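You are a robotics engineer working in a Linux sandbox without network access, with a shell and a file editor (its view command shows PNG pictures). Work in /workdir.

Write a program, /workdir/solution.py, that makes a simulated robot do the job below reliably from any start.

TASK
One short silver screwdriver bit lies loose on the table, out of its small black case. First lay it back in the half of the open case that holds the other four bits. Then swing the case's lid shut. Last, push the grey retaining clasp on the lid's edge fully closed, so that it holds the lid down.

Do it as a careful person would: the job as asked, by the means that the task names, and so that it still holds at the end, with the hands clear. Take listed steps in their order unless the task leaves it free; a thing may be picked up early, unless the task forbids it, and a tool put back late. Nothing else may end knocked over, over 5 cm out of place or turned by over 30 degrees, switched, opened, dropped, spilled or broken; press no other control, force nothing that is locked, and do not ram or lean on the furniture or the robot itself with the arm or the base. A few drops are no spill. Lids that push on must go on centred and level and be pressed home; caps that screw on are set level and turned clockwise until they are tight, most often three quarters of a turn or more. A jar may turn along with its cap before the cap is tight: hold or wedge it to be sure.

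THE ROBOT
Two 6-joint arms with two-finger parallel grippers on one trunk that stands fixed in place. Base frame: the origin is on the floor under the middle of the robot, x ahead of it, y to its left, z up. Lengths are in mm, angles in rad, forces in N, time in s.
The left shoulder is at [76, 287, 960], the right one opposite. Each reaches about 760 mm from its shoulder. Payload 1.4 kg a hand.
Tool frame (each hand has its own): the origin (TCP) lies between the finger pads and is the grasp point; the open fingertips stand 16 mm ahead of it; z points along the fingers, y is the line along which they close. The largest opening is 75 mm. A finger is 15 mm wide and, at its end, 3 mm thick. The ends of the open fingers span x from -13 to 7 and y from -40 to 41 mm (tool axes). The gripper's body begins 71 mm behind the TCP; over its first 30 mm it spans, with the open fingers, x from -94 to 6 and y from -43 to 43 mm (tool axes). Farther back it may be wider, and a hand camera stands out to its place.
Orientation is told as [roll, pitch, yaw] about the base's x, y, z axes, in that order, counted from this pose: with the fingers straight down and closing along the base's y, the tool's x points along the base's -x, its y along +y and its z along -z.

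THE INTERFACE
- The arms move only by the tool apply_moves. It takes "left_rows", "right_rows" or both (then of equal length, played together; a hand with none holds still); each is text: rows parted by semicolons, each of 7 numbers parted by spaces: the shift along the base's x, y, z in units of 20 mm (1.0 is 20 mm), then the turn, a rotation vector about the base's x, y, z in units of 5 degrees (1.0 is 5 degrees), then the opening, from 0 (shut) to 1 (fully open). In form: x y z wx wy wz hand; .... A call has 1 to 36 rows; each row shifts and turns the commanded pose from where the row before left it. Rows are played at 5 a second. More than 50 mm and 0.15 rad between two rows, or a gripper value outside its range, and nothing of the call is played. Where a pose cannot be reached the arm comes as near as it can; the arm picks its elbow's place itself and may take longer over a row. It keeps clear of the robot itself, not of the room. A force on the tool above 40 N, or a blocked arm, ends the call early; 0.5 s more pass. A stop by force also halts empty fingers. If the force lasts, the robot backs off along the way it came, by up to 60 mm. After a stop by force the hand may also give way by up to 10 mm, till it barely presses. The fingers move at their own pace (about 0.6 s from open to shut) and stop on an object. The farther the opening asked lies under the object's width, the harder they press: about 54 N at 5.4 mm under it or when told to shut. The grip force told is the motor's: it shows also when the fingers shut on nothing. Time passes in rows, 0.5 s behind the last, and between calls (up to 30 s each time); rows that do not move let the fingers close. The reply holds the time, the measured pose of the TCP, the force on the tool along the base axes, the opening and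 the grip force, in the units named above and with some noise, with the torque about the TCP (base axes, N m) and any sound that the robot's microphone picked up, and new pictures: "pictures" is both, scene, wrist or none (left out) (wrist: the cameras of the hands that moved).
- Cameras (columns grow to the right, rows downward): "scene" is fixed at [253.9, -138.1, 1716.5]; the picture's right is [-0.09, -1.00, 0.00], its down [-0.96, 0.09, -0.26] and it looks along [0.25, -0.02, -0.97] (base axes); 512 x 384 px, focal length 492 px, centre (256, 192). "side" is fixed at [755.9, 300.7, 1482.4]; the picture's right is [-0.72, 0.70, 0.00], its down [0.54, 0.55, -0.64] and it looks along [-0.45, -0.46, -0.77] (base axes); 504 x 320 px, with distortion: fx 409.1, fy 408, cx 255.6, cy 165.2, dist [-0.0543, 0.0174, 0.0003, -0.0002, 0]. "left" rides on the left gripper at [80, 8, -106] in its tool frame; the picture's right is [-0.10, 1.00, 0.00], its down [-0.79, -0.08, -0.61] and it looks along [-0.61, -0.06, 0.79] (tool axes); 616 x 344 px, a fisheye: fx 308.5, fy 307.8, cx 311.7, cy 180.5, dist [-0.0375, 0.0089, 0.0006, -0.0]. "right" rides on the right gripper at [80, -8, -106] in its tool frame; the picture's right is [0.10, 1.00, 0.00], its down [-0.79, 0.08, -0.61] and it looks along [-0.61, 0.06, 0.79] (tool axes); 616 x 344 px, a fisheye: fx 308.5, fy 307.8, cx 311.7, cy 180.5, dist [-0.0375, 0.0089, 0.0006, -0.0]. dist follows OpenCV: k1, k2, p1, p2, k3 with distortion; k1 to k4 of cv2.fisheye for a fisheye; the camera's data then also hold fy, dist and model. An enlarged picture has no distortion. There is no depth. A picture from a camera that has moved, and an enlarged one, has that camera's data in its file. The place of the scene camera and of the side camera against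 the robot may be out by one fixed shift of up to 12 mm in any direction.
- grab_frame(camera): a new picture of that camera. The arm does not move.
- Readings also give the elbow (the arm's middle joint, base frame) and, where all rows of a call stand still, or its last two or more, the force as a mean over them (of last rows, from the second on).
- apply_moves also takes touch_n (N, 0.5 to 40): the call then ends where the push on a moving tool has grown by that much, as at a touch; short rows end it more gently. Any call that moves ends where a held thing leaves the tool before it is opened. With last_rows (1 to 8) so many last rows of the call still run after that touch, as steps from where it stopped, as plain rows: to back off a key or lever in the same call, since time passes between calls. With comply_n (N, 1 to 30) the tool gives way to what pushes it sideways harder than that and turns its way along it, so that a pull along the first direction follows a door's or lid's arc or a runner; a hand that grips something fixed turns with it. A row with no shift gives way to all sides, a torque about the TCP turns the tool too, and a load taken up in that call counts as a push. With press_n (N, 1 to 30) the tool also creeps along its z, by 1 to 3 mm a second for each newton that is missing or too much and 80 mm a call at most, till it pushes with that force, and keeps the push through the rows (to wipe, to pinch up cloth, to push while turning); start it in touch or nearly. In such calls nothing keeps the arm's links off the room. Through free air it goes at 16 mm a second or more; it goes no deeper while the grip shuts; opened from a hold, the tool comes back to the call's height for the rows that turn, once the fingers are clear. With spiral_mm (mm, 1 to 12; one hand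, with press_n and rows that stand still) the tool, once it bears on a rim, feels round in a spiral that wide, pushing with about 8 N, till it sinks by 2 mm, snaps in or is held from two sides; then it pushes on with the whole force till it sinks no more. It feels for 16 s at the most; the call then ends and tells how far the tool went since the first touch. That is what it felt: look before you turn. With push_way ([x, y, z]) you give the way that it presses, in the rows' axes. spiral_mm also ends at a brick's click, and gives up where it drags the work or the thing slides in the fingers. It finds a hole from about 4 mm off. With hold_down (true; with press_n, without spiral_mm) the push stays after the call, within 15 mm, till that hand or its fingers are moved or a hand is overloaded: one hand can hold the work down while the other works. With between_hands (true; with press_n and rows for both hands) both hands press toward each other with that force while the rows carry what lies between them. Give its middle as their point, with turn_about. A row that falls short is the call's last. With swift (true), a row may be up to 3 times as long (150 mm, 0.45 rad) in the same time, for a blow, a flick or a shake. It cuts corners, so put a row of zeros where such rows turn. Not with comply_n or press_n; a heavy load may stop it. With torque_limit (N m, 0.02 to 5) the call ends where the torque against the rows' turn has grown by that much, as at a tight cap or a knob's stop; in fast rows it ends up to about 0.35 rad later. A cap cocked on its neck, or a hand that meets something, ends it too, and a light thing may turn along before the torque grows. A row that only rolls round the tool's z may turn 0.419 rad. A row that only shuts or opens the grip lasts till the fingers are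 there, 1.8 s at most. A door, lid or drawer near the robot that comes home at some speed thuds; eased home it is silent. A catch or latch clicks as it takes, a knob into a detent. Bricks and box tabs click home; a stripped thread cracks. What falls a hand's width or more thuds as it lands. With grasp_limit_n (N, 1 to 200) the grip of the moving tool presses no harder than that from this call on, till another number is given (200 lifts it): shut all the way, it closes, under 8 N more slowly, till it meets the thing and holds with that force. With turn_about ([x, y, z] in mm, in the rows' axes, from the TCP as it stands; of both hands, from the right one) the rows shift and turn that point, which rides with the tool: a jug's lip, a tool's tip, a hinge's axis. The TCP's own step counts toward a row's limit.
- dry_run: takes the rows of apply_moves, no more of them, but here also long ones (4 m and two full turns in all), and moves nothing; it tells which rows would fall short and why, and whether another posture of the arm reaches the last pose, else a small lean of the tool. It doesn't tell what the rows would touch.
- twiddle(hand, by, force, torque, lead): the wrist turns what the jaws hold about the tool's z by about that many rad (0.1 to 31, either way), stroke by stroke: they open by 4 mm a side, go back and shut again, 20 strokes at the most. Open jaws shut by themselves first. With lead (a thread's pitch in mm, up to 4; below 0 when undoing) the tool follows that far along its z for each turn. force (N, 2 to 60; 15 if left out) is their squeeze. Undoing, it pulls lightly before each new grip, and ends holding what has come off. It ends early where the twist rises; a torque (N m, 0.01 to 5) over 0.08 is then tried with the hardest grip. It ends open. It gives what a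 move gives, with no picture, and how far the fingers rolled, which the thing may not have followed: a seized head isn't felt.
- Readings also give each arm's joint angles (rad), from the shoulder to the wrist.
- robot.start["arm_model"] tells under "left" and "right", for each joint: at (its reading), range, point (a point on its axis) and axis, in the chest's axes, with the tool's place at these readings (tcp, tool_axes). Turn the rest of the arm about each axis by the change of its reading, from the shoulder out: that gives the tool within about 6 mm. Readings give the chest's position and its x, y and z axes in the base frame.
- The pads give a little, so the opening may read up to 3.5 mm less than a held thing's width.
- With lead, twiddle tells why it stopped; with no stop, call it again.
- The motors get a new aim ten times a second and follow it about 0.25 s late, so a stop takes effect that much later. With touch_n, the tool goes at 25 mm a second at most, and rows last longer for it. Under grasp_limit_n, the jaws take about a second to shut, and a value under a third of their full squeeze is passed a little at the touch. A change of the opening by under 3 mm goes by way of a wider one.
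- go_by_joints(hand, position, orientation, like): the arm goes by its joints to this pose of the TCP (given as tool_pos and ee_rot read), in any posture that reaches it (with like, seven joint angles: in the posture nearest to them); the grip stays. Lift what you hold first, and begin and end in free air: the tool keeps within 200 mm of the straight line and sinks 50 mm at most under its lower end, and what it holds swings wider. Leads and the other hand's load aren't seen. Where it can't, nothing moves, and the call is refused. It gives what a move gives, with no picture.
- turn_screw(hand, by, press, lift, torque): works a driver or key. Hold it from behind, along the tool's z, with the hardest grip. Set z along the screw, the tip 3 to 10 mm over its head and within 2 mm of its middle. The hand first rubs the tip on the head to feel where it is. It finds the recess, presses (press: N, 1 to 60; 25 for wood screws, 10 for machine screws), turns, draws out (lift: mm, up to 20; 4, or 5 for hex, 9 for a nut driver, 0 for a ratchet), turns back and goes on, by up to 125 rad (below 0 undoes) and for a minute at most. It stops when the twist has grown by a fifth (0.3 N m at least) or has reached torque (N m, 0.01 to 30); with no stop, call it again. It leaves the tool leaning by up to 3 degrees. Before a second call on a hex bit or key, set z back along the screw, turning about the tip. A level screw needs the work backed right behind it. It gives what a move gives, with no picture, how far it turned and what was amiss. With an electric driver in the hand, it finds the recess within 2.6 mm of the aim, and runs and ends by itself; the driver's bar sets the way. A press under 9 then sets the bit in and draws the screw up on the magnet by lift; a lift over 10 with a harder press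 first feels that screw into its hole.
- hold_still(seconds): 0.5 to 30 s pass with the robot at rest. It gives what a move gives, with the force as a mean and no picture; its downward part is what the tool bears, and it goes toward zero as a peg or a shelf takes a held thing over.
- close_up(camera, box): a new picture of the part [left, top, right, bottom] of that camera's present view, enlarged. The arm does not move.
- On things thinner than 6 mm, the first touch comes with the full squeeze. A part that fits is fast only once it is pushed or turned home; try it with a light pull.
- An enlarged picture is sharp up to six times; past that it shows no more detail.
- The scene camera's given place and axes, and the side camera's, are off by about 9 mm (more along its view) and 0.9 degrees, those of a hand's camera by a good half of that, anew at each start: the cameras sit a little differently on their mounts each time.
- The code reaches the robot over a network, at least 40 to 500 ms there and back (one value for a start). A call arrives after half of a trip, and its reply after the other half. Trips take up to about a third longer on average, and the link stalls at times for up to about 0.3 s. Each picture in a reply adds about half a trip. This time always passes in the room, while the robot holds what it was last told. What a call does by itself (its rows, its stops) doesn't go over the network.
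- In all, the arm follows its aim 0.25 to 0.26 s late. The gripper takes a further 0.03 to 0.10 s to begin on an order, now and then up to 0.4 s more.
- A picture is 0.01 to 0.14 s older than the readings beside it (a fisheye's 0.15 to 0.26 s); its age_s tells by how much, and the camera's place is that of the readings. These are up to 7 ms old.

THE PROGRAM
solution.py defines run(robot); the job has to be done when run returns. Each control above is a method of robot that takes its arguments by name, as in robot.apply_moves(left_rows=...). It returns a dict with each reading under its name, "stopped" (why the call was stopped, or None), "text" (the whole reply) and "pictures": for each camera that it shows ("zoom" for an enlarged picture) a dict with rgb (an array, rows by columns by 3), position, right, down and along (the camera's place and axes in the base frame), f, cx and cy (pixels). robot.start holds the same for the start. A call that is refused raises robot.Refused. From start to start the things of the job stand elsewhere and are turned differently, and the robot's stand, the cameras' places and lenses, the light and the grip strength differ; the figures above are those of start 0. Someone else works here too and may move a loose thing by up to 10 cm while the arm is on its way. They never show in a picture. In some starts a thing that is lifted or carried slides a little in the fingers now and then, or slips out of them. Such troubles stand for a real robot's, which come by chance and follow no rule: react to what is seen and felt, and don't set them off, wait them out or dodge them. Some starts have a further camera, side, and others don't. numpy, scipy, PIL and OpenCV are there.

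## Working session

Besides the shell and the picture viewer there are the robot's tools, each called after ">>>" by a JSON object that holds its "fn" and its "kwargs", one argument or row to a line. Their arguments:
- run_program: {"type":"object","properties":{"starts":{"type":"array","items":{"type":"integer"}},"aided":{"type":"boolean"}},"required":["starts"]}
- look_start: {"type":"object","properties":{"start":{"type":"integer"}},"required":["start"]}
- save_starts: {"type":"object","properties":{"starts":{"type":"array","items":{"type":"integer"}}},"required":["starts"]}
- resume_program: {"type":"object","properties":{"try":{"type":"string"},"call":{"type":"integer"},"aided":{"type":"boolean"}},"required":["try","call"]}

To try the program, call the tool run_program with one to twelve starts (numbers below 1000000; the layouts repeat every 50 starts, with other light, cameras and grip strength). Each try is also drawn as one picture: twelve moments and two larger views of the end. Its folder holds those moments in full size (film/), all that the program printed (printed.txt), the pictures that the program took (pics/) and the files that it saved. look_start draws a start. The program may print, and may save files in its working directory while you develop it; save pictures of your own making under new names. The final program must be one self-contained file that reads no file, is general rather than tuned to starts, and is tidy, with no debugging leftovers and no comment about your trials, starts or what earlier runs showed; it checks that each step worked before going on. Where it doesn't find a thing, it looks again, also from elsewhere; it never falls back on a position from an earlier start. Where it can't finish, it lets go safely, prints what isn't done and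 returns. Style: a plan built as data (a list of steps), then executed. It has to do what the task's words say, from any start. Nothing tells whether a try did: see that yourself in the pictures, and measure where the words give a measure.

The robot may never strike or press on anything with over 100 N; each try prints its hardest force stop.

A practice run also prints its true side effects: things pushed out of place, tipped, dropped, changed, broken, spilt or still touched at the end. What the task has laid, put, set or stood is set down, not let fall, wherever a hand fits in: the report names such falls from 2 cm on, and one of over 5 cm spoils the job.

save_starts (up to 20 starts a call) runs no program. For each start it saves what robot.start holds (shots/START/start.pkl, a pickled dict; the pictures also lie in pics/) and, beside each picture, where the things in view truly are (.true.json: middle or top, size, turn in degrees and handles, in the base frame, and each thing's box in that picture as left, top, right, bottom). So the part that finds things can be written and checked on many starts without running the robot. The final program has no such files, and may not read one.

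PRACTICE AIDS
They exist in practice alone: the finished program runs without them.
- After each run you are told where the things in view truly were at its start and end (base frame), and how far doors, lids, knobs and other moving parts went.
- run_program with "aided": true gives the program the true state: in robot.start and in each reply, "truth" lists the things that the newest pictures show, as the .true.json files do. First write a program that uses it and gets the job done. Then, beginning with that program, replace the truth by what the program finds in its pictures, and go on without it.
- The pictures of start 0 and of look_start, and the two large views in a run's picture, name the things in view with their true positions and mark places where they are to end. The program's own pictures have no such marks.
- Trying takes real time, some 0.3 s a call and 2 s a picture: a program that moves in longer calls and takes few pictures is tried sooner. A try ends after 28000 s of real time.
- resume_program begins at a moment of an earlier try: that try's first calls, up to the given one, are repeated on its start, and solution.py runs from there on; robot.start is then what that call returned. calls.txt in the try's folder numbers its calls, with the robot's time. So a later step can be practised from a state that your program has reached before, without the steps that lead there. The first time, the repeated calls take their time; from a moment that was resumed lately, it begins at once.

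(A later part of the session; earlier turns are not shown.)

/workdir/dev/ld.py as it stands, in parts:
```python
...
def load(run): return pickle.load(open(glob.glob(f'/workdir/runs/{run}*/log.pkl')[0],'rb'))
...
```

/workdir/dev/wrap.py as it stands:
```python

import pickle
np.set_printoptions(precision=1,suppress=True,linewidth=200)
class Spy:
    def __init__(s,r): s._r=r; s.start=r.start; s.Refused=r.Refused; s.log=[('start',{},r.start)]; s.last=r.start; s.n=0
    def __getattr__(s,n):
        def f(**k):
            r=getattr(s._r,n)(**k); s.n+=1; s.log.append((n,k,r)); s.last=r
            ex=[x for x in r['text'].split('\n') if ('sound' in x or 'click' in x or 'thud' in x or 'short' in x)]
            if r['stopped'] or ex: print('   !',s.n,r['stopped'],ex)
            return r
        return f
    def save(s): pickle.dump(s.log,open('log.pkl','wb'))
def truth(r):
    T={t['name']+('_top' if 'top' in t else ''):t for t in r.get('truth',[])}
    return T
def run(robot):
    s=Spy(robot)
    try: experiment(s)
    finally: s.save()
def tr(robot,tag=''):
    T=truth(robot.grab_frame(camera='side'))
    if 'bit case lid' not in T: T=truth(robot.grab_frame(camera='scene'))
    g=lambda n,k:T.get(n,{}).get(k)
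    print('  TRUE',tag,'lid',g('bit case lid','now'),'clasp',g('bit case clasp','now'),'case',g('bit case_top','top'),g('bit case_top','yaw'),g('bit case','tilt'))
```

View /workdir/m.png

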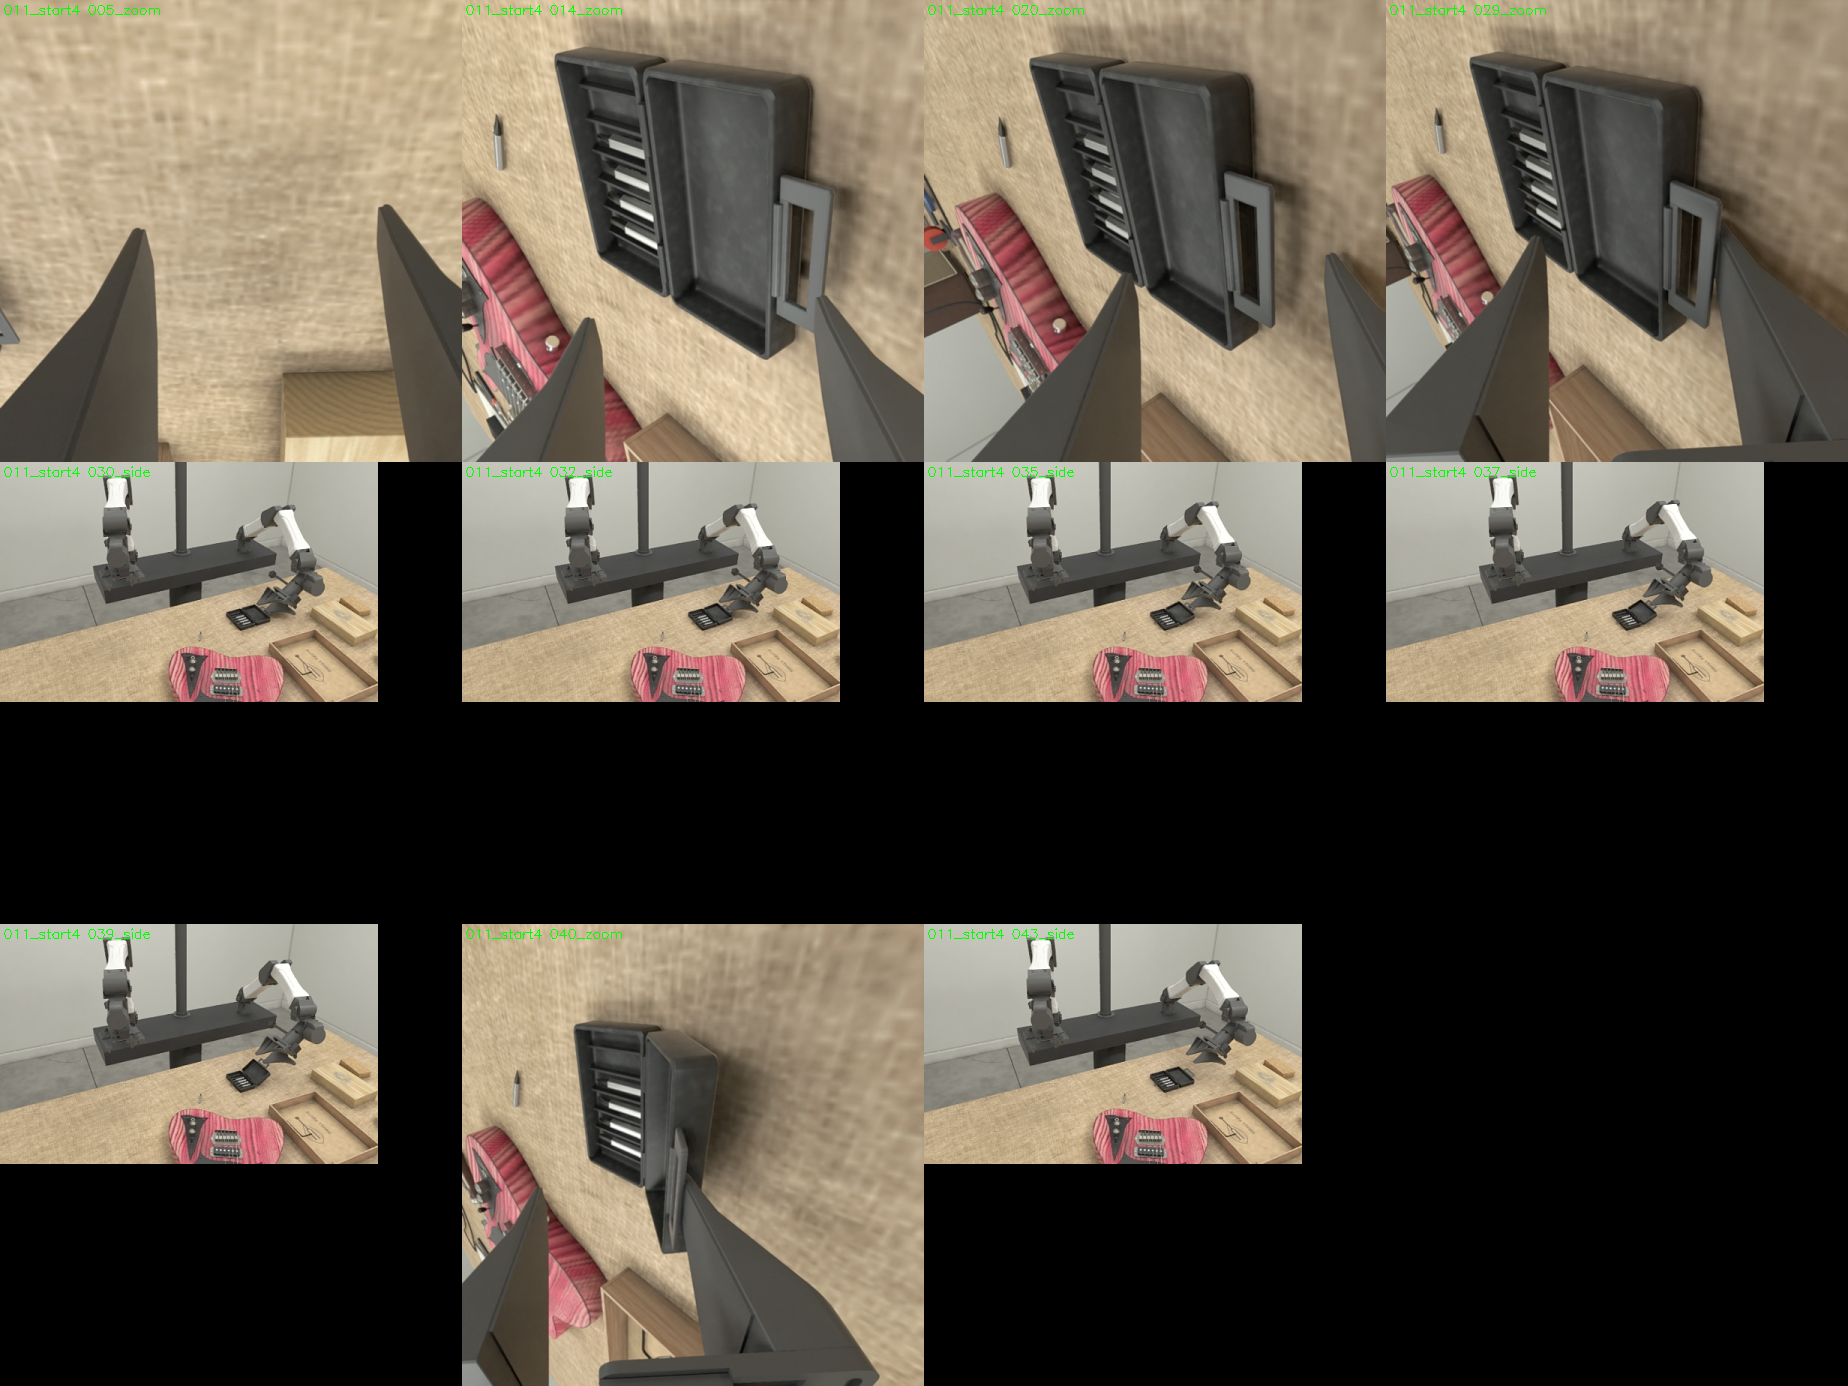

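```bash
cd /workdir; ls; cat mk.sh; wc -l src/* dev/*
```

```text
__pycache__
dev
m.png
mk.sh
mont.py
pics
runs
shots
solution.py
src
start0
tab.py
#!/bin/bash
# mk.sh experiment.py : build a dev solution
cat src/[a-y]_*.py dev/wrap.py "$@" > solution.py && python3 -m py_compile solution.py
  119 src/a_geom.py
  211 src/b_vis.py
  181 src/c_arm.py
   67 dev/ba.py
   33 dev/ba2.py
   18 dev/e1.py
   21 dev/e2.py
   13 dev/e3.py
   24 dev/e4.py
   21 dev/e5.py
   19 dev/e6.py
   18 dev/ld.py
   54 dev/lib0.py
   11 dev/mo.py
    5 dev/poses.pkl
   15 dev/t1.py
   11 dev/t2.py
   18 dev/t3.py
   13 dev/t4.py
    8 dev/t5.py
   17 dev/t6.py
   14 dev/t7.py
   11 dev/t8.py
    8 dev/t9.py
   51 dev/vis0.py
   25 dev/wrap.py
 1006 total
```

```bash
cd /workdir; cat src/a_geom.py src/b_vis.py
```

```text
"""Lay the loose bit in its case, swing the lid shut and push the clasp closed.

The arms' readings are off by millimetres and degrees, so every close move is aimed
by the hand's own camera: a model of the case is fitted to its outline in the picture,
and the camera is tied to the hand by the fingertips that it sees.

Case frame: origin on the table under the middle of the half with the bits, x along
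the hinge, y toward the open lid, z up. Poses are 4 x 4 matrices; lengths are in mm.
"""
import cv2
import numpy as np
from scipy import ndimage
from scipy.optimize import least_squares
from scipy.spatial.transform import Rotation

TABLE_Z = 800.0
HINGE = np.array([0.0, 34.6, 17.7])
CLASP_PIVOT = np.array([0.0, 103.5, 15.0])      # with the lid open
FULL_OPENING = 75.0
TIP = np.array([0.0, 0.0, 16.0])                # middle of the fingers' ends, tool frame
FINGERS_DOWN = np.diag([-1.0, 1.0, -1.0])
X, Y, Z = np.eye(3)


class Trouble(Exception):
    """A step did not work, or a thing was not found."""


# ---------------------------------------------------------------- geometry

def unit(v):
    return v / np.linalg.norm(v, axis=-1, keepdims=True)


def turn(rotvec):
    return Rotation.from_rotvec(rotvec).as_matrix()


def spin(axis, degrees):
    return turn(np.asarray(axis) * np.radians(degrees))


def rotvec_of(rot):
    return Rotation.from_matrix(rot).as_rotvec()


def pose(rot=np.eye(3), at=(0, 0, 0)):
    frame = np.eye(4)
    frame[:3, :3], frame[:3, 3] = rot, at
    return frame


def inverse(frame):
    return pose(frame[:3, :3].T, -frame[:3, :3].T @ frame[:3, 3])


def apply(frame, points):
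    return np.asarray(points, float) @ frame[:3, :3].T + frame[:3, 3]


def about(point, rot):
    return pose(rot, point - rot @ point)


def shifted(frame, shift):
    return pose(at=shift) @ frame


def heading(v):
    return np.degrees(np.arctan2(v[1], v[0]))


def angle_between(a, b):
    return np.degrees(np.linalg.norm(rotvec_of(a[:3, :3] @ b[:3, :3].T)))


def prism(x0, x1, y0, y1, z0, z1, corner=0.0):
    """The vertices of a box, its upright edges rounded by `corner`."""
    cuts = ((corner, 0), (0.3 * corner, 0.3 * corner), (0, corner)) if corner else ((0, 0),)
    return np.array([(x + sx * a, y + sy * b, z)
                     for x, sx in ((x0, 1), (x1, -1)) for y, sy in ((y0, 1), (y1, -1))
                     for a, b in cuts for z in (z0, z1)], float)


def shell(y0, y1):
    """One half of the case, with its chamfered foot."""
    return np.r_[prism(-52.5, 52.5, y0, y1, 1.7, 17.6, 4.1), prism(-50.9, 50.9, y0 + 1.6, y1 - 1.6, 0, 0, 3.3)[::2]]


BASE, LID = shell(-33.0, 33.0), shell(36.3, 102.3)
CLASP = prism(-27, 27, 102.5, 123.5, 14.2, 15.8)
CATCH = prism(-15, 15, -37, -32, 8, 11.7)
KNUCKLES = prism(-40, 40, 32, 37.2, 15.5, 20)


def lid_frame(lid):
    return about(HINGE, spin(X, lid))


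def clasp_frame(lid, clasp):
    return lid_frame(lid) @ about(CLASP_PIVOT, spin(X, clasp))


def case_solids(lid, clasp):
    """The case as convex solids, for these angles (degrees from open) of lid and clasp."""
    return [BASE, apply(lid_frame(lid), LID), apply(clasp_frame(lid, clasp), CLASP),
            CATCH, KNUCKLES]


def hand_solids(opening):
    """The fingers and the gripper's body as convex solids in the tool frame."""
    solids = [prism(-94, 12, -60, 60, -100, -62)]
    sections = ((16, -5, 5, 2.5), (-10, -22, 6, 7.5), (-62, -75, 8, 32))   # z, back, front, thickness
    for side in (-1, 1):
        for pair in (sections[:2], sections[1:]):
            solids.append(np.array([(x, side * (opening / 2 + y), z) for z, back, front, thick in pair
                                    for x in (back, front) for y in (0, thick)], float))
    return solids


# ---------------------------------------------------------------- pictures

class View:
    """A picture with its camera. `warm` is about 1 on the tan table and 0 on grey or black."""

    def __init__(self, picture, place=None):
        axes = np.array([picture['right'], picture['down'], picture['along']], float).T
        self.place = pose(Rotation.from_matrix(axes).as_matrix(), picture['position'])
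        if place is not None:
            self.place = place
        self.focal = np.array([picture['f'], picture.get('fy', picture['f'])])
        self.centre = np.array([picture['cx'], picture['cy']]) - 0.5
        self.model, self.dist = picture.get('model'), picture.get('dist')
        self.rgb = picture['rgb'].astype(np.float32)
        self.size = np.array(self.rgb.shape[1::-1])
        red, green, blue = self.rgb.transpose(2, 0, 1)
        tan = (red > 1.25 * blue) & (red > 70) & (green > 0.72 * red)
        table = np.median(self.rgb[tan], 0) if tan.sum() > 200 else np.array([170.0, 140, 105])
        self.warm = (red - 0.85 * blue) / (table[0] - 0.85 * table[2])
        self.light = green / table[1]
        self.tint = (red - blue) / (red + blue + 20) * (table[0] + table[2] + 20) / (table[0] - table[2])
        self.free = np.ones(red.shape, np.float32)

    def _stretch(self, r):
        terms = self.dist if self.model == 'fisheye' else self.dist[:2]
        return 1 + sum(k * r ** (2 * i + 2) for i, k in enumerate(terms))

    def pixels(self, points):
        local = apply(inverse(self.place), points)
        flat = local[..., :2] / np.maximum(local[..., 2:], 1e-3)
        if self.model:
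            r = np.maximum(np.linalg.norm(flat, axis=-1, keepdims=True), 1e-9)
            bent = np.arctan(r) if self.model == 'fisheye' else np.minimum(r, 1.2)
            flat = flat * (bent / r if self.model == 'fisheye' else 1) * self._stretch(bent)
        return flat * self.focal + self.centre

    def rays(self, pixels):
        flat = (np.asarray(pixels, float) - self.centre) / self.focal
        if self.model:
            r = bent = np.maximum(np.linalg.norm(flat, axis=-1, keepdims=True), 1e-9)
            for _ in range(6):
                bent = r / self._stretch(bent)
            flat = flat / r * (np.tan(np.minimum(bent, 1.5)) if self.model == 'fisheye' else bent)
        return unit(np.concatenate([flat, np.ones_like(flat[..., :1])], -1)) @ self.place[:3, :3].T

    def sample(self, image, pixels, outside=0.0):
        return ndimage.map_coordinates(image, [pixels[..., 1], pixels[..., 0]], order=1, cval=outside)

    def paint(self, solids, frame, shrink=1):
        """The picture of these solids as a mask."""
        mask = np.zeros(self.size[::-1] // shrink, np.uint8)
        for solid in solids:
            spots = np.clip((self.pixels(apply(frame, solid)) + 0.5) / shrink - 0.5, -5000, 5000)
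            cv2.fillConvexPoly(mask, cv2.convexHull(np.round(spots).astype(np.int32)), 1)
        return mask

    def hide(self, solids, frame, margin):
        """Leave these solids, with a margin in mm around them, out of every search."""
        grow = margin * self.focal[0] / np.linalg.norm(frame[:3, 3] - self.place[:3, 3])
        self.free *= cv2.distanceTransform(1 - self.paint(solids, frame), cv2.DIST_L2, 3) > grow


def outline(view, solids, frame):
    """Spots on the solids' common outline, each as (solid, vertex, next vertex, fraction)."""
    to_camera = inverse(view.place) @ frame
    depth = np.linalg.norm(to_camera[:3, 3])
    local = [apply(to_camera, solid) for solid in solids]
    flats = [(depth * v[:, :2] / np.maximum(v[:, 2:], 1)).astype(np.float32) for v in local]
    hulls = [cv2.convexHull(flat, returnPoints=False)[:, 0] for flat in flats]
    spots = []
    for k, hull in enumerate(hulls):
        for i, j in zip(hull, np.roll(hull, -1)):
            count = int(np.linalg.norm(flats[k][i] - flats[k][j]) / 1.8)
            if count >= 2:
                spots += [(k, i, j, (n + 0.5) / count) for n in range(count)]
    spots = np.array(spots)
    points = spot_points(local, spots)[0]
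    flat = depth * points[:, :2] / np.maximum(points[:, 2:], 1)
    keep = np.ones(len(spots), bool)
    for k, hull in enumerate(hulls):
        corners = flats[k][hull]
        along = unit(np.roll(corners, -1, 0) - corners)
        beyond = ((flat[:, None] - corners) * np.c_[along[:, 1], -along[:, 0]]).sum(-1).max(1)
        keep &= (spots[:, 0] == k) | (beyond > 2.0)
    return spots[keep]


def spot_points(solids, spots):
    """Where the spots of an outline lie, and the directions of their edges."""
    first = np.cumsum([0] + [len(solid) for solid in solids])[spots[:, 0].astype(int)]
    vertices = np.concatenate(solids)
    a, b = vertices[first + spots[:, 1].astype(int)], vertices[first + spots[:, 2].astype(int)]
    return a + (b - a) * spots[:, 3:], unit(b - a)


def find_edges(view, solids, frame, reach):
    """For each visible spot of the outline, the step from grey to table within `reach` pixels."""
    spots = outline(view, solids, frame)
    points, directions = spot_points(solids, spots)
    at = view.pixels(apply(frame, points))
    along = unit(view.pixels(apply(frame, points + 0.1 * directions)) - at)
    out = np.c_[along[:, 1], -along[:, 0]]
    seen = view.sample(view.free, at) > 0.99
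    spots, at, along, out = spots[seen], at[seen], along[seen], out[seen]
    steps = np.arange(-reach - 5, reach + 5.1, 0.5)
    line = at[:, None] + steps[:, None] * out[:, None]
    profile = np.mean([view.sample(view.warm, line + k * along[:, None], np.nan) for k in (-1.5, 0, 1.5)], 0)
    slope = 2 * ndimage.gaussian_filter1d(profile, 2, axis=1, order=1)[:, 10:-10]
    inside, outside = profile[:, 2:-18], profile[:, 18:-2]
    score = np.nan_to_num(slope) * (inside < 0.45) * (outside > np.maximum(0.22, 1.6 * inside))
    rows, best = np.arange(len(at)), np.clip(score.argmax(1), 1, score.shape[1] - 2)
    before, peak, after = (np.nan_to_num(slope[rows, best + k]) for k in (-1, 0, 1))
    offset = steps[10 + best] + 0.5 * np.clip(0.5 * (before - after) / (before - 2 * peak + after - 1e-9), -1, 1)
    return spots, at + offset[:, None] * out, out, score[rows, best] > 0.025, offset


class Fit:
    """The case as fitted to one picture. `score` is the share of its outline that was met."""

    def __init__(self, frame, lid, clasp, score=0.0, count=0):
        self.frame, self.lid, self.clasp, self.score, self.count = frame, lid, clasp, score, count

    def solids(self):
        return case_solids(self.lid, self.clasp)


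def refine_case(view, fit, reaches, free_lid=False, free_clasp=False, tilt_weight=1.0):
    """Pull the model's outline onto the edges in the picture."""
    start, middle = fit, np.array([0, 30.0, 10])
    scale = view.focal[0] / np.linalg.norm(apply(fit.frame, middle) - view.place[:3, 3])
    weights = np.array([tilt_weight, tilt_weight, 0.1, 0.03, 0.03, 0.03,
                        0.02 if free_lid else 100, 0.02 if free_clasp else 100])

    def varied(x):
        return Fit(start.frame @ shifted(about(middle, turn(np.radians(x[:3]))), x[3:6]),
                   start.lid + x[6], start.clasp + x[7])

    def misses(x):
        trial = varied(x)
        points = apply(trial.frame, spot_points(trial.solids(), spots[found])[0])
        off = ((view.pixels(points) - edges[found]) * out[found]).sum(1)
        return np.r_[off * np.sqrt(trust), x * weights]

    x = np.zeros(8)
    for reach in reaches:
        spots, edges, out, found, offset = find_edges(view, fit.solids(), fit.frame, reach)
        if found.sum() < 25:
            return Fit(fit.frame, fit.lid, fit.clasp)
        for _ in range(3):
            trust = 1 / (1 + (offset[found] / (0.25 * reach)) ** 2)
            x = least_squares(misses, x, method='lm', max_nfev=40).x
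            offset[found] = misses(x)[:-8] / np.sqrt(trust)
        fit = varied(x)
    _, _, _, found, offset = find_edges(view, fit.solids(), fit.frame, 3)
    met = found & (np.abs(offset) < max(1.0, 0.5 * scale))
    fit.score, fit.count = met.sum() / max(len(met), 1), met.sum()
    return fit


def align_case(view, fit, shrink=4, slack=45):
    """Slide, scale and turn the model's silhouette to where the picture is greyest."""
    grey = cv2.resize((1 - 2 * np.clip(view.warm, 0, 1)) * view.free, tuple(view.size // shrink),
                      interpolation=cv2.INTER_AREA)
    grey = np.pad(grey.astype(np.float32), slack)
    middle = np.mean([solid.mean(0) for solid in fit.solids()[:2]], 0)
    eye, band = view.place[:3, 3], np.ones((7, 7), np.uint8)
    best = (-np.inf,)
    for yaw in (-8, -4, 0, 4, 8):
        for stretch in (-0.08, 0, 0.08):
            frame = shifted(fit.frame @ about(middle, spin(Z, yaw)), stretch * (apply(fit.frame, middle) - eye))
            mask = view.paint(fit.solids(), frame, shrink)
            template = (2.0 * mask - cv2.dilate(mask, band) - 0.8 * cv2.erode(mask, band)).astype(np.float32)
            match = cv2.matchTemplate(grey, template, cv2.TM_CCORR) / (np.abs(template).sum() + 1)
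            _, value, _, corner = cv2.minMaxLoc(match)
            if value > best[0]:
                best = (value, frame, (np.array(corner) - slack) * shrink)
    _, frame, slide = best
    centre = apply(frame, middle)
    ray = view.rays(view.pixels(centre) + slide)
    return Fit(shifted(frame, eye + ray * np.linalg.norm(centre - eye) - centre), fit.lid, fit.clasp)


def fit_case(view, guess, **options):
    """Fit the case near a guess, and search wider if it is not there."""
    fit = refine_case(view, guess, (12, 8, 5, 3), **options)
    if fit.score < 0.85:
        wider = refine_case(view, align_case(view, guess), (16, 12, 8, 5, 3, 3), **options)
        fit = max(fit, wider, key=lambda f: f.score * min(f.count, 120))
    return fit


def finger_apex(view, guess, body):
    """The pixel of a finger's far end. `body` is a pixel well within that finger."""
    dark = ndimage.gaussian_filter(view.warm, 0.7)
    labels, _ = ndimage.label(dark < 0.55)
    col, row = np.clip(np.round(body).astype(int), 0, view.size - 1)
    if not labels[row, col]:
        return None
    rows, cols = np.nonzero(labels == labels[row, col])
    per_mm = view.focal[0] / 143
    near = np.hypot(cols - guess[0], rows - guess[1]) < 18 * per_mm
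    if near.sum() < 20:
        return None
    rows, cols = rows[near], cols[near]
    top = rows.min()
    cap, shoulder = rows <= top + 1.5 * per_mm, np.abs(rows - top - 5 * per_mm) <= 0.5
    if not shoulder.any() or not 3.5 < np.ptp(cols[shoulder]) / per_mm < 10:
        return None
    return np.array([cols[cap].mean(), rows[cap].mean()])
```

```bash
cd /workdir; cat src/c_arm.py dev/wrap.py dev/e6.py dev/ld.py dev/mo.py
```

```text
# ---------------------------------------------------------------- arms

class Arm:
    """One arm: its kinematics, its moves and its hand camera."""

    FRICTION = np.array([3, 12, 9.5, 6, 1.5, 4]) / 1000    # how far each joint trails its aim, rad
    CLEARANCE = np.array([0.1, 0.1, 0.4, 0.1, 0.15, 0.1])  # kept from the joints' ends, rad

    def __init__(self, robot, side):
        self.robot, self.side = robot, side
        model = robot.start['arm_model'][side]
        chest = pose(np.array(robot.start['chest axes']).T, robot.start['chest position'])
        self.real = np.linalg.norm(model['axis'], axis=1) > 0.5
        self.zero, self.range = np.array(model['at'])[self.real], np.array(model['range'])[self.real]
        self.pivots = apply(chest, model['point'])[self.real]
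        self.axes = unit(np.array(model['axis'])[self.real] @ chest[:3, :3].T)
        self.tool = chest @ pose(Rotation.from_matrix(np.array(model['tool_axes']).T).as_matrix(), model['tcp'])
        self.lag = np.zeros(6)
        self.grip = FULL_OPENING
        self.read(robot.start)
        self.picture = robot.start['pictures'][side]
        self.mount = inverse(self.pose) @ View(self.picture).place
        self.calibrated = False

    def read(self, reply):
        rot = Rotation.from_euler('xyz', reply[self.side + '_ee_rot']).as_matrix() @ FINGERS_DOWN
        self.pose = pose(rot, reply[self.side + '_tool_pos'])
        self.opening = reply[self.side + '_opening']
        self.force = np.array(reply[self.side + '_contact_force'])
        self.joints = self.solve(self.pose, np.array(reply[self.side + '_joint angles'])[self.real])[0]

    @property
    def tip(self):
        return apply(self.pose, TIP)

    def forward(self, joints):
        """The tool's pose and the Jacobian."""
        frame, pivots, axes = np.eye(4), [], []
        turns = turn(self.axes * (joints - self.zero)[:, None])
        for pivot, axis, rot in zip(self.pivots, self.axes, turns):
            pivots.append(apply(frame, pivot))
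            axes.append(frame[:3, :3] @ axis)
            frame = frame @ about(pivot, rot)
        frame = frame @ self.tool
        return frame, np.vstack([np.cross(axes, frame[:3, 3] - pivots).T, np.transpose(axes)])

    def solve(self, target, joints=None):
        """The joint angles nearest to this pose, and by how much they miss it."""
        joints = self.zero if joints is None else joints
        weight = np.array([1, 1, 1, 200, 200, 200.0])
        for _ in range(25):
            frame, jacobian = self.forward(joints)
            miss, jacobian = step_between(frame, target) * weight, jacobian * weight[:, None]
            if np.linalg.norm(miss) < 0.02:
                break
            change = jacobian.T @ np.linalg.solve(jacobian @ jacobian.T + 9 * np.eye(6), miss)
            joints = np.clip(joints + change / max(1, 2.5 * np.abs(change).max()), *self.range.T)
        return joints, np.linalg.norm(miss)

    def reaches(self, *targets):
        """Whether all these poses are reached with the joints clear of their ends."""
        for target in targets:
            joints, miss = self.solve(target)
            room = np.minimum(joints - self.range[:, 0], self.range[:, 1] - joints)
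            if miss > 0.5 or (room < self.CLEARANCE).any():
                return False
        return True

    def play(self, steps, **options):
        """Send steps (shift, rotation vector) as rows; returns why the call was stopped, if it was."""
        rows = [' '.join(f'{v:.5f}' for v in (*step[:3] / 20, *np.degrees(step[3:]) / 5, self.grip / FULL_OPENING))
                for step in steps]
        for first in range(0, len(rows), 36):
            reply = self.robot.apply_moves(**{self.side + '_rows': ';'.join(rows[first:first + 36])}, **options)
            self.read(reply)
            if reply['stopped']:
                return reply['stopped']
        return None

    def follow(self, path, **options):
        """Go through these poses, a row each, leading every joint by its friction."""
        joints, steps = self.joints, []
        aim = moved(self.pose, self.forward(joints)[1] @ self.lag)
        for target in path:
            there = self.solve(target, joints)[0]
            moving = np.abs(there - joints) > 0.0015
            way = np.sign(there - joints)
            lead = np.maximum(self.FRICTION, 0.5 * (self.FRICTION + way * self.lag))
            self.lag = np.where(moving, way * lead, self.lag)
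            joints = np.where(moving, there, joints)
            next_aim = moved(target, self.forward(there)[1] @ self.lag)
            steps.append(step_between(aim, next_aim))
            aim = next_aim
        stopped = self.play(steps, **options)
        self.lag = np.clip(self.lag + there - self.joints, -1.7 * self.FRICTION, 1.7 * self.FRICTION) * (not stopped)
        return stopped

    def line(self, target, step):
        """Poses that take the fingertips straight to the target, the wrist turning as its joints allow."""
        first, last = self.joints, self.solve(target)[0]
        end = apply(target, TIP)
        count = int(max(np.linalg.norm(end - self.tip) / step, np.abs(last - first)[[0, 3, 4, 5]].sum() / 0.11,
                        angle_between(self.pose, target) / 5)) + 1
        path = []
        for share in np.arange(1, count) / count:
            rot = self.forward(first + share * (last - first))[0][:3, :3]
            if angle_between(self.pose, target) < 20:
                rot = turn(share * step_between(self.pose, target)[3:]) @ self.pose[:3, :3]
            path.append(tip_at(self.tip + share * (end - self.tip), rot))
        return path + [target]

    def move(self, target, step=30, **options):
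        return self.follow(self.line(target, step), **options)

    def settle(self, target, within=1.0, step=20):
        """Move, and then work off what friction and sag have left."""
        for _ in range(7):
            if self.move(target, step):
                raise Trouble(f'the {self.side} arm met something on its way')
            if np.linalg.norm(self.tip - apply(target, TIP)) < within and angle_between(self.pose, target) < 1:
                return

    def set_grip(self, opening, **options):
        self.grip = opening
        self.play([np.zeros(6)] * 2, **options)

    def look(self, points=None):
        """A picture from the hand, enlarged round these points if any, with the hand itself hidden."""
        if points is None:
            picture = self.robot.grab_frame(camera=self.side)['pictures'][self.side]
        else:
            picture = enlarge(self.robot, self.side, View(self.picture, self.pose @ self.mount), points)
        view = View(picture, self.pose @ self.mount)
        view.hide(hand_solids(self.opening), self.pose, 2.5)
        return view

    def calibrate(self):
        """Correct the camera's place on the hand by where it sees the open fingertips."""
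        apexes = np.array([[6.0, side * (self.opening / 2 + 1.3), 11.6] for side in (-1, 1)])
        view = self.look(apply(self.pose, prism(-12, 18, -self.opening / 2 - 18, self.opening / 2 + 18, -8, 24)))
        view.place = self.mount
        seen = [finger_apex(view, view.pixels(apex), view.pixels(apex + [-8, 9 * np.sign(apex[1]), -32]))
                for apex in apexes]
        if seen[0] is None or seen[1] is None:
            return False
        rays = view.rays(np.array(seen))
        rays /= (rays @ unit(self.mount[:3, 2] * [1, 0, 1]))[:, None]
        across = rays[1] - rays[0]
        eye = apexes.mean(0) - rays.mean(0) * (apexes[1, 1] - apexes[0, 1]) / np.linalg.norm(across)
        if np.linalg.norm(eye - self.mount[:3, 3]) > 22 or unit(across)[1] < np.cos(np.radians(3)):
            return False
        self.mount, self.calibrated = pose(self.mount[:3, :3], eye), True
        return True


def step_between(a, b):
    return np.r_[b[:3, 3] - a[:3, 3], rotvec_of(b[:3, :3] @ a[:3, :3].T)]


def moved(frame, step):
    return pose(turn(step[3:]) @ frame[:3, :3], frame[:3, 3] + step[:3])


def tip_at(point, rot):
    """The tool pose with this orientation that has the fingertips at this point."""
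    return pose(rot, np.asarray(point) - rot @ TIP)


def facing(yaw, lean=0.0, toward=0.0):
    """Fingers down and turned by `yaw`, then pointing by `lean` toward the heading `toward`."""
    return spin(spin(Z, toward) @ -Y, lean) @ spin(Z, yaw) @ FINGERS_DOWN


def enlarge(robot, camera, view, points):
    """An enlarged picture of the part of `view` that holds these points."""
    spots = view.pixels(points)
    low = np.clip(spots.min(0), 0, view.size - 24).astype(int)
    high = np.clip(spots.max(0), low + 24, view.size).astype(int)
    return robot.close_up(camera=camera, box=[*low.tolist(), *high.tolist()])['pictures']['zoom']


import pickle
np.set_printoptions(precision=1,suppress=True,linewidth=200)
class Spy:
    def __init__(s,r): s._r=r; s.start=r.start; s.Refused=r.Refused; s.log=[('start',{},r.start)]; s.last=r.start; s.n=0
    def __getattr__(s,n):
        def f(**k):
            r=getattr(s._r,n)(**k); s.n+=1; s.log.append((n,k,r)); s.last=r
            ex=[x for x in r['text'].split('\n') if ('sound' in x or 'click' in x or 'thud' in x or 'short' in x)]
            if r['stopped'] or ex: print('   !',s.n,r['stopped'],ex)
            return r
        return f
    def save(s): pickle.dump(s.log,open('log.pkl','wb'))
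def truth(r):
    T={t['name']+('_top' if 'top' in t else ''):t for t in r.get('truth',[])}
    return T
def run(robot):
    s=Spy(robot)
    try: experiment(s)
    finally: s.save()
def tr(robot,tag=''):
    T=truth(robot.grab_frame(camera='side'))
    if 'bit case lid' not in T: T=truth(robot.grab_frame(camera='scene'))
    g=lambda n,k:T.get(n,{}).get(k)
    print('  TRUE',tag,'lid',g('bit case lid','now'),'clasp',g('bit case clasp','now'),'case',g('bit case_top','top'),g('bit case_top','yaw'),g('bit case','tilt'))
def experiment(robot):
    A=Arm(robot,'right'); B=Arm(robot,'left'); c=np.array(truth(robot.start)['bit case_top']['top'])*[1,1,0]+[0,0,800]
    A.move(tip_at([330,-400,950],facing(0)))
    B.grip=55; B.move(tip_at([380,250,880],facing(0,10,0))); m=B.mount.copy(); B.set_grip(55); print('cal',B.calibrate(),B.mount[:3,3]-m[:3,3])
    fit=Fit(pose(at=c),0,0); R=facing(0,50,-90); B.grip=60
    off=np.array([0,30.,0]); k=1 if (R@off)[2]<0 else -1
    def at(p): return fit.frame@tip_at(np.array(p)-R@(k*off),R)
    def see(**o):
        v=B.look(apply(fit.frame,prism(-65,65,-50,135,0,40))); f=fit_case(v,fit,**o); T=inverse(f.frame)@B.pose
        print('fit %.2f %d'%(f.score,f.count),f.lid,f.clasp,'finger in case',apply(T,TIP+k*off)); return f
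    print(B.reaches(at([0,140,40]),at([0,110,5]),at([0,0,80])))
    B.settle(at([0,140,40])); fit=see()
    B.settle(at([0,135,7])); fit=see()
    B.settle(at([0,109,6]),step=6); see(); tr(robot)
    p0=np.array([0,109,6.])
    for th in (10,20,30,45):
        B.move(at(apply(lid_frame(th),p0)),step=5); tr(robot,th)
    B.look(apply(fit.frame,prism(-65,65,-50,135,0,80)))
    B.move(shifted(B.pose,[0,35,-10]),step=5); tr(robot,'back')
import pickle,glob,sys
for f in sorted(glob.glob('/workdir/src/[a-y]_*.py')): exec(open(f).read())
np.set_printoptions(precision=1,suppress=True,linewidth=200)
class Fake:
    def __init__(s,st): s.start=st
def load(run): return pickle.load(open(glob.glob(f'/workdir/runs/{run}*/log.pkl')[0],'rb'))
def overlay(v,f,sc=1.0,txt=''):
    im=(255*(v.rgb[:,:,::-1]/255)**.65).astype('uint8').copy(); im[v.free<.5]=(im[v.free<.5]*[1.25,.9,.9]).clip(0,255)
    im=cv2.resize(im,None,fx=sc,fy=sc)
    if f is not None:
        spots,edges,out,found,off=find_edges(v,f.solids(),f.frame,3); at=edges-off[:,None]*out
        for p,a,o in zip(at,found,off): cv2.circle(im,tuple(np.round((p+.5)*sc-.5).astype(int)),1,(0,255,0) if a and abs(o)<1.2 else (0,255,255) if a else (0,0,255),-1)
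        txt+=' %.2f %d lid %.0f cl %.0f'%(f.score,f.count,f.lid,f.clasp)
    cv2.putText(im,txt,(4,16),0,.5,(255,0,0),2); return im
def sheet(ims,cols=3):
    H=max(x.shape[0] for x in ims); W=max(x.shape[1] for x in ims); a=[np.pad(x,((0,H-x.shape[0]),(0,W-x.shape[1]),(0,0))) for x in ims]
    while len(a)%cols: a.append(a[0]*0)
    cv2.imwrite('/workdir/m.png',np.vstack([np.hstack(a[i:i+cols]) for i in range(0,len(a),cols)]))
import cv2,sys,numpy as np
# mo.py cols scale gamma files...
cols=int(sys.argv[1]); sc=float(sys.argv[2]); g=float(sys.argv[3])
a=[]
for f in sys.argv[4:]:
    x=cv2.imread(f); x=(255*(x/255.)**g).astype('uint8'); x=cv2.resize(x,None,fx=sc,fy=sc,interpolation=cv2.INTER_CUBIC if sc>1 else cv2.INTER_AREA)
    p=f.split('/'); cv2.putText(x,(p[1][:14]+' ' if len(p)>2 else '')+p[-1][:-4],(3,14),0,0.45,(0,255,0),1); a.append(x)
H=max(x.shape[0] for x in a); W=max(x.shape[1] for x in a)
a=[np.pad(x,((0,H-x.shape[0]),(0,W-x.shape[1]),(0,0))) for x in a]
while len(a)%cols: a.append(a[0]*0)
cv2.imwrite('/workdir/m.png',np.vstack([np.hstack(a[i:i+cols]) for i in range(0,len(a),cols)]))
```

View /workdir/start0/pics/000_side.png

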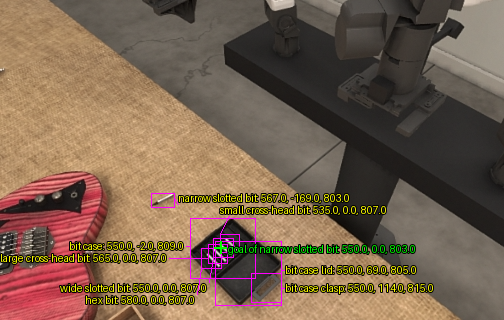

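```bash
cd /workdir; ls runs runs/011_start4 runs/011_start4/*; cat runs/011_start4/printed.txt; python3 -c "
import json;print(json.dumps(json.load(open('shots/4/pics/000_side.true.json')) if __import__('os').path.exists('shots/4/pics/000_side.true.json') else 0)[:3000])"; ls shots/4 shots/4/*; nproc
```

```text
runs/011_start4/calls.txt
runs/011_start4/film.png
runs/011_start4/log.pkl
runs/011_start4/printed.txt
runs/011_start4/solution.py

runs:
004_start0
005_start16
006_start17
007_start17
008_start0
009_start17
009_start4
010_start17
010_start7
011_start4

runs/011_start4:
calls.txt
film
film.png
log.pkl
pics
printed.txt
solution.py

runs/011_start4/film:
00_0s.png
01_6s.png
02_6s.png
03_11s.png
04_17s.png
05_17s.png
06_22s.png
07_22s.png
08_29s.png
09_35s.png
10_35s.png
11_35s.png

runs/011_start4/pics:
000_left.json
000_left.png
000_right.json
000_right.png
000_scene.json
000_scene.png
000_side.json
000_side.png
005_zoom.json
005_zoom.png
014_zoom.json
014_zoom.png
020_zoom.json
020_zoom.png
029_zoom.json
029_zoom.png
030_side.json
030_side.png
032_side.json
032_side.png
035_side.json
035_side.png
037_side.json
037_side.png
039_side.json
039_side.png
040_zoom.json
040_zoom.png
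043_side.json
043_side.png
cal True [-0.5 -6.1  4.4]
True
fit 0.86 212 0.0002184059624862167 0.0001604683855074233 finger in case [ -6.1 140.4  42.5]
fit 0.82 198 0.0001484464952417467 0.00013957478299685879 finger in case [ -0.8 136.7   5.8]
fit 0.78 163 0.00037311006911200655 0.00022626231493964242 finger in case [ -6.2 110.8   3.8]
  TRUE  lid -0.0 clasp 2.4 case [501.0, -4.0, 803.0] -91.0 0
  TRUE 10 lid 6.6 clasp 2.8 case [501.0, -4.0, 803.0] -91.0 0
  TRUE 20 lid 14.4 clasp 5.2 case [501.0, -4.0, 803.0] -91.0 0
  TRUE 30 lid 22.5 clasp 6.7 case [501.0, -4.0, 803.0] -91.0 0
  TRUE 45 lid 37.7 clasp 7.2 case [501.0, -4.0, 803.0] -91.0 0
  TRUE back lid -0.0 clasp 10.4 case [501.0, -4.0, 803.0] -91.0 0
{"time_s": 0.0, "things": [{"name": "narrow slotted bit", "centre": [518.0, -181.0, 803.0], "size": [50.0, 7.0, 6.0], "yaw": 147.0, "tilt": 0, "foot_top_z": [800.0, 806.0], "box": [265, 226, 268, 239]}, {"name": "bit case", "top": [500.0, 0.0, 803.0], "size": [56.0, 96.0], "yaw": -90.0}, {"name": "bit case lid", "centre": [500.0, 69.0, 805.0], "handles": [[500.0, 102.0, 816.0]], "moves": "turns", "axis": [1.0, 0.0, 0.0], "pivot": [500.0, 34.0, 818.0], "now": -0.0, "shut_open": [180.0, 0.0], "box": [322, 189, 361, 218]}, {"name": "bit case clasp", "centre": [500.0, 114.0, 815.0], "handles": [[500.0, 123.0, 815.0]], "moves": "turns", "axis": [1.0, 0.0, 0.0], "pivot": [500.0, 103.0, 815.0], "now": -0.0, "shut_open": [90.0, 0.0], "box": [346, 192, 362, 204]}, {"name": "small cross-head bit", "centre": [485.0, 0.0, 807.0], "size": [50.0, 7.0, 6.0], "yaw": -90.0, "tilt": 0, "foot_top_z": [804.0, 810.0], "box": [312, 204, 327, 209]}, {"name": "wide slotted bit", "centre": [500.0, 0.0, 807.0], "size": [50.0, 7.0, 6.0], "yaw": -90.0, "tilt": 0, "foot_top_z": [804.0, 810.0], "box":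 [315, 206, 329, 212]}, {"name": "bit case", "centre": [500.0, -2.0, 809.0], "size": [70.0, 105.0, 18.0], "yaw": -90.0, "tilt": 0, "foot_top_z": [800.0, 818.0], "box": [302, 195, 342, 225]}, {"name": "large cross-head bit", "centre": [515.0, 0.0, 807.0], "size": [50.0, 7.0, 6.0], "yaw": -90.0, "tilt": 0, "foot_top_z": [804.0, 810.0], "box": [317, 209, 332, 215]}, {"name": "hex bit", "centre": [530.0, 0.0, 807.0], "size": [50.0, 7.0, 6.0], "yaw": -90.0, "tilt": 0, "foot_top_z": [804.0, 810.0], "box": [321, 212, 335, 218]}]}
shots/4/start.pkl

shots/4:
pics
start.pkl

shots/4/pics:
000_left.json
000_left.png
000_left.true.json
000_right.json
000_right.png
000_right.true.json
000_scene.json
000_scene.png
000_scene.true.json
000_side.json
000_side.png
000_side.true.json
2
```

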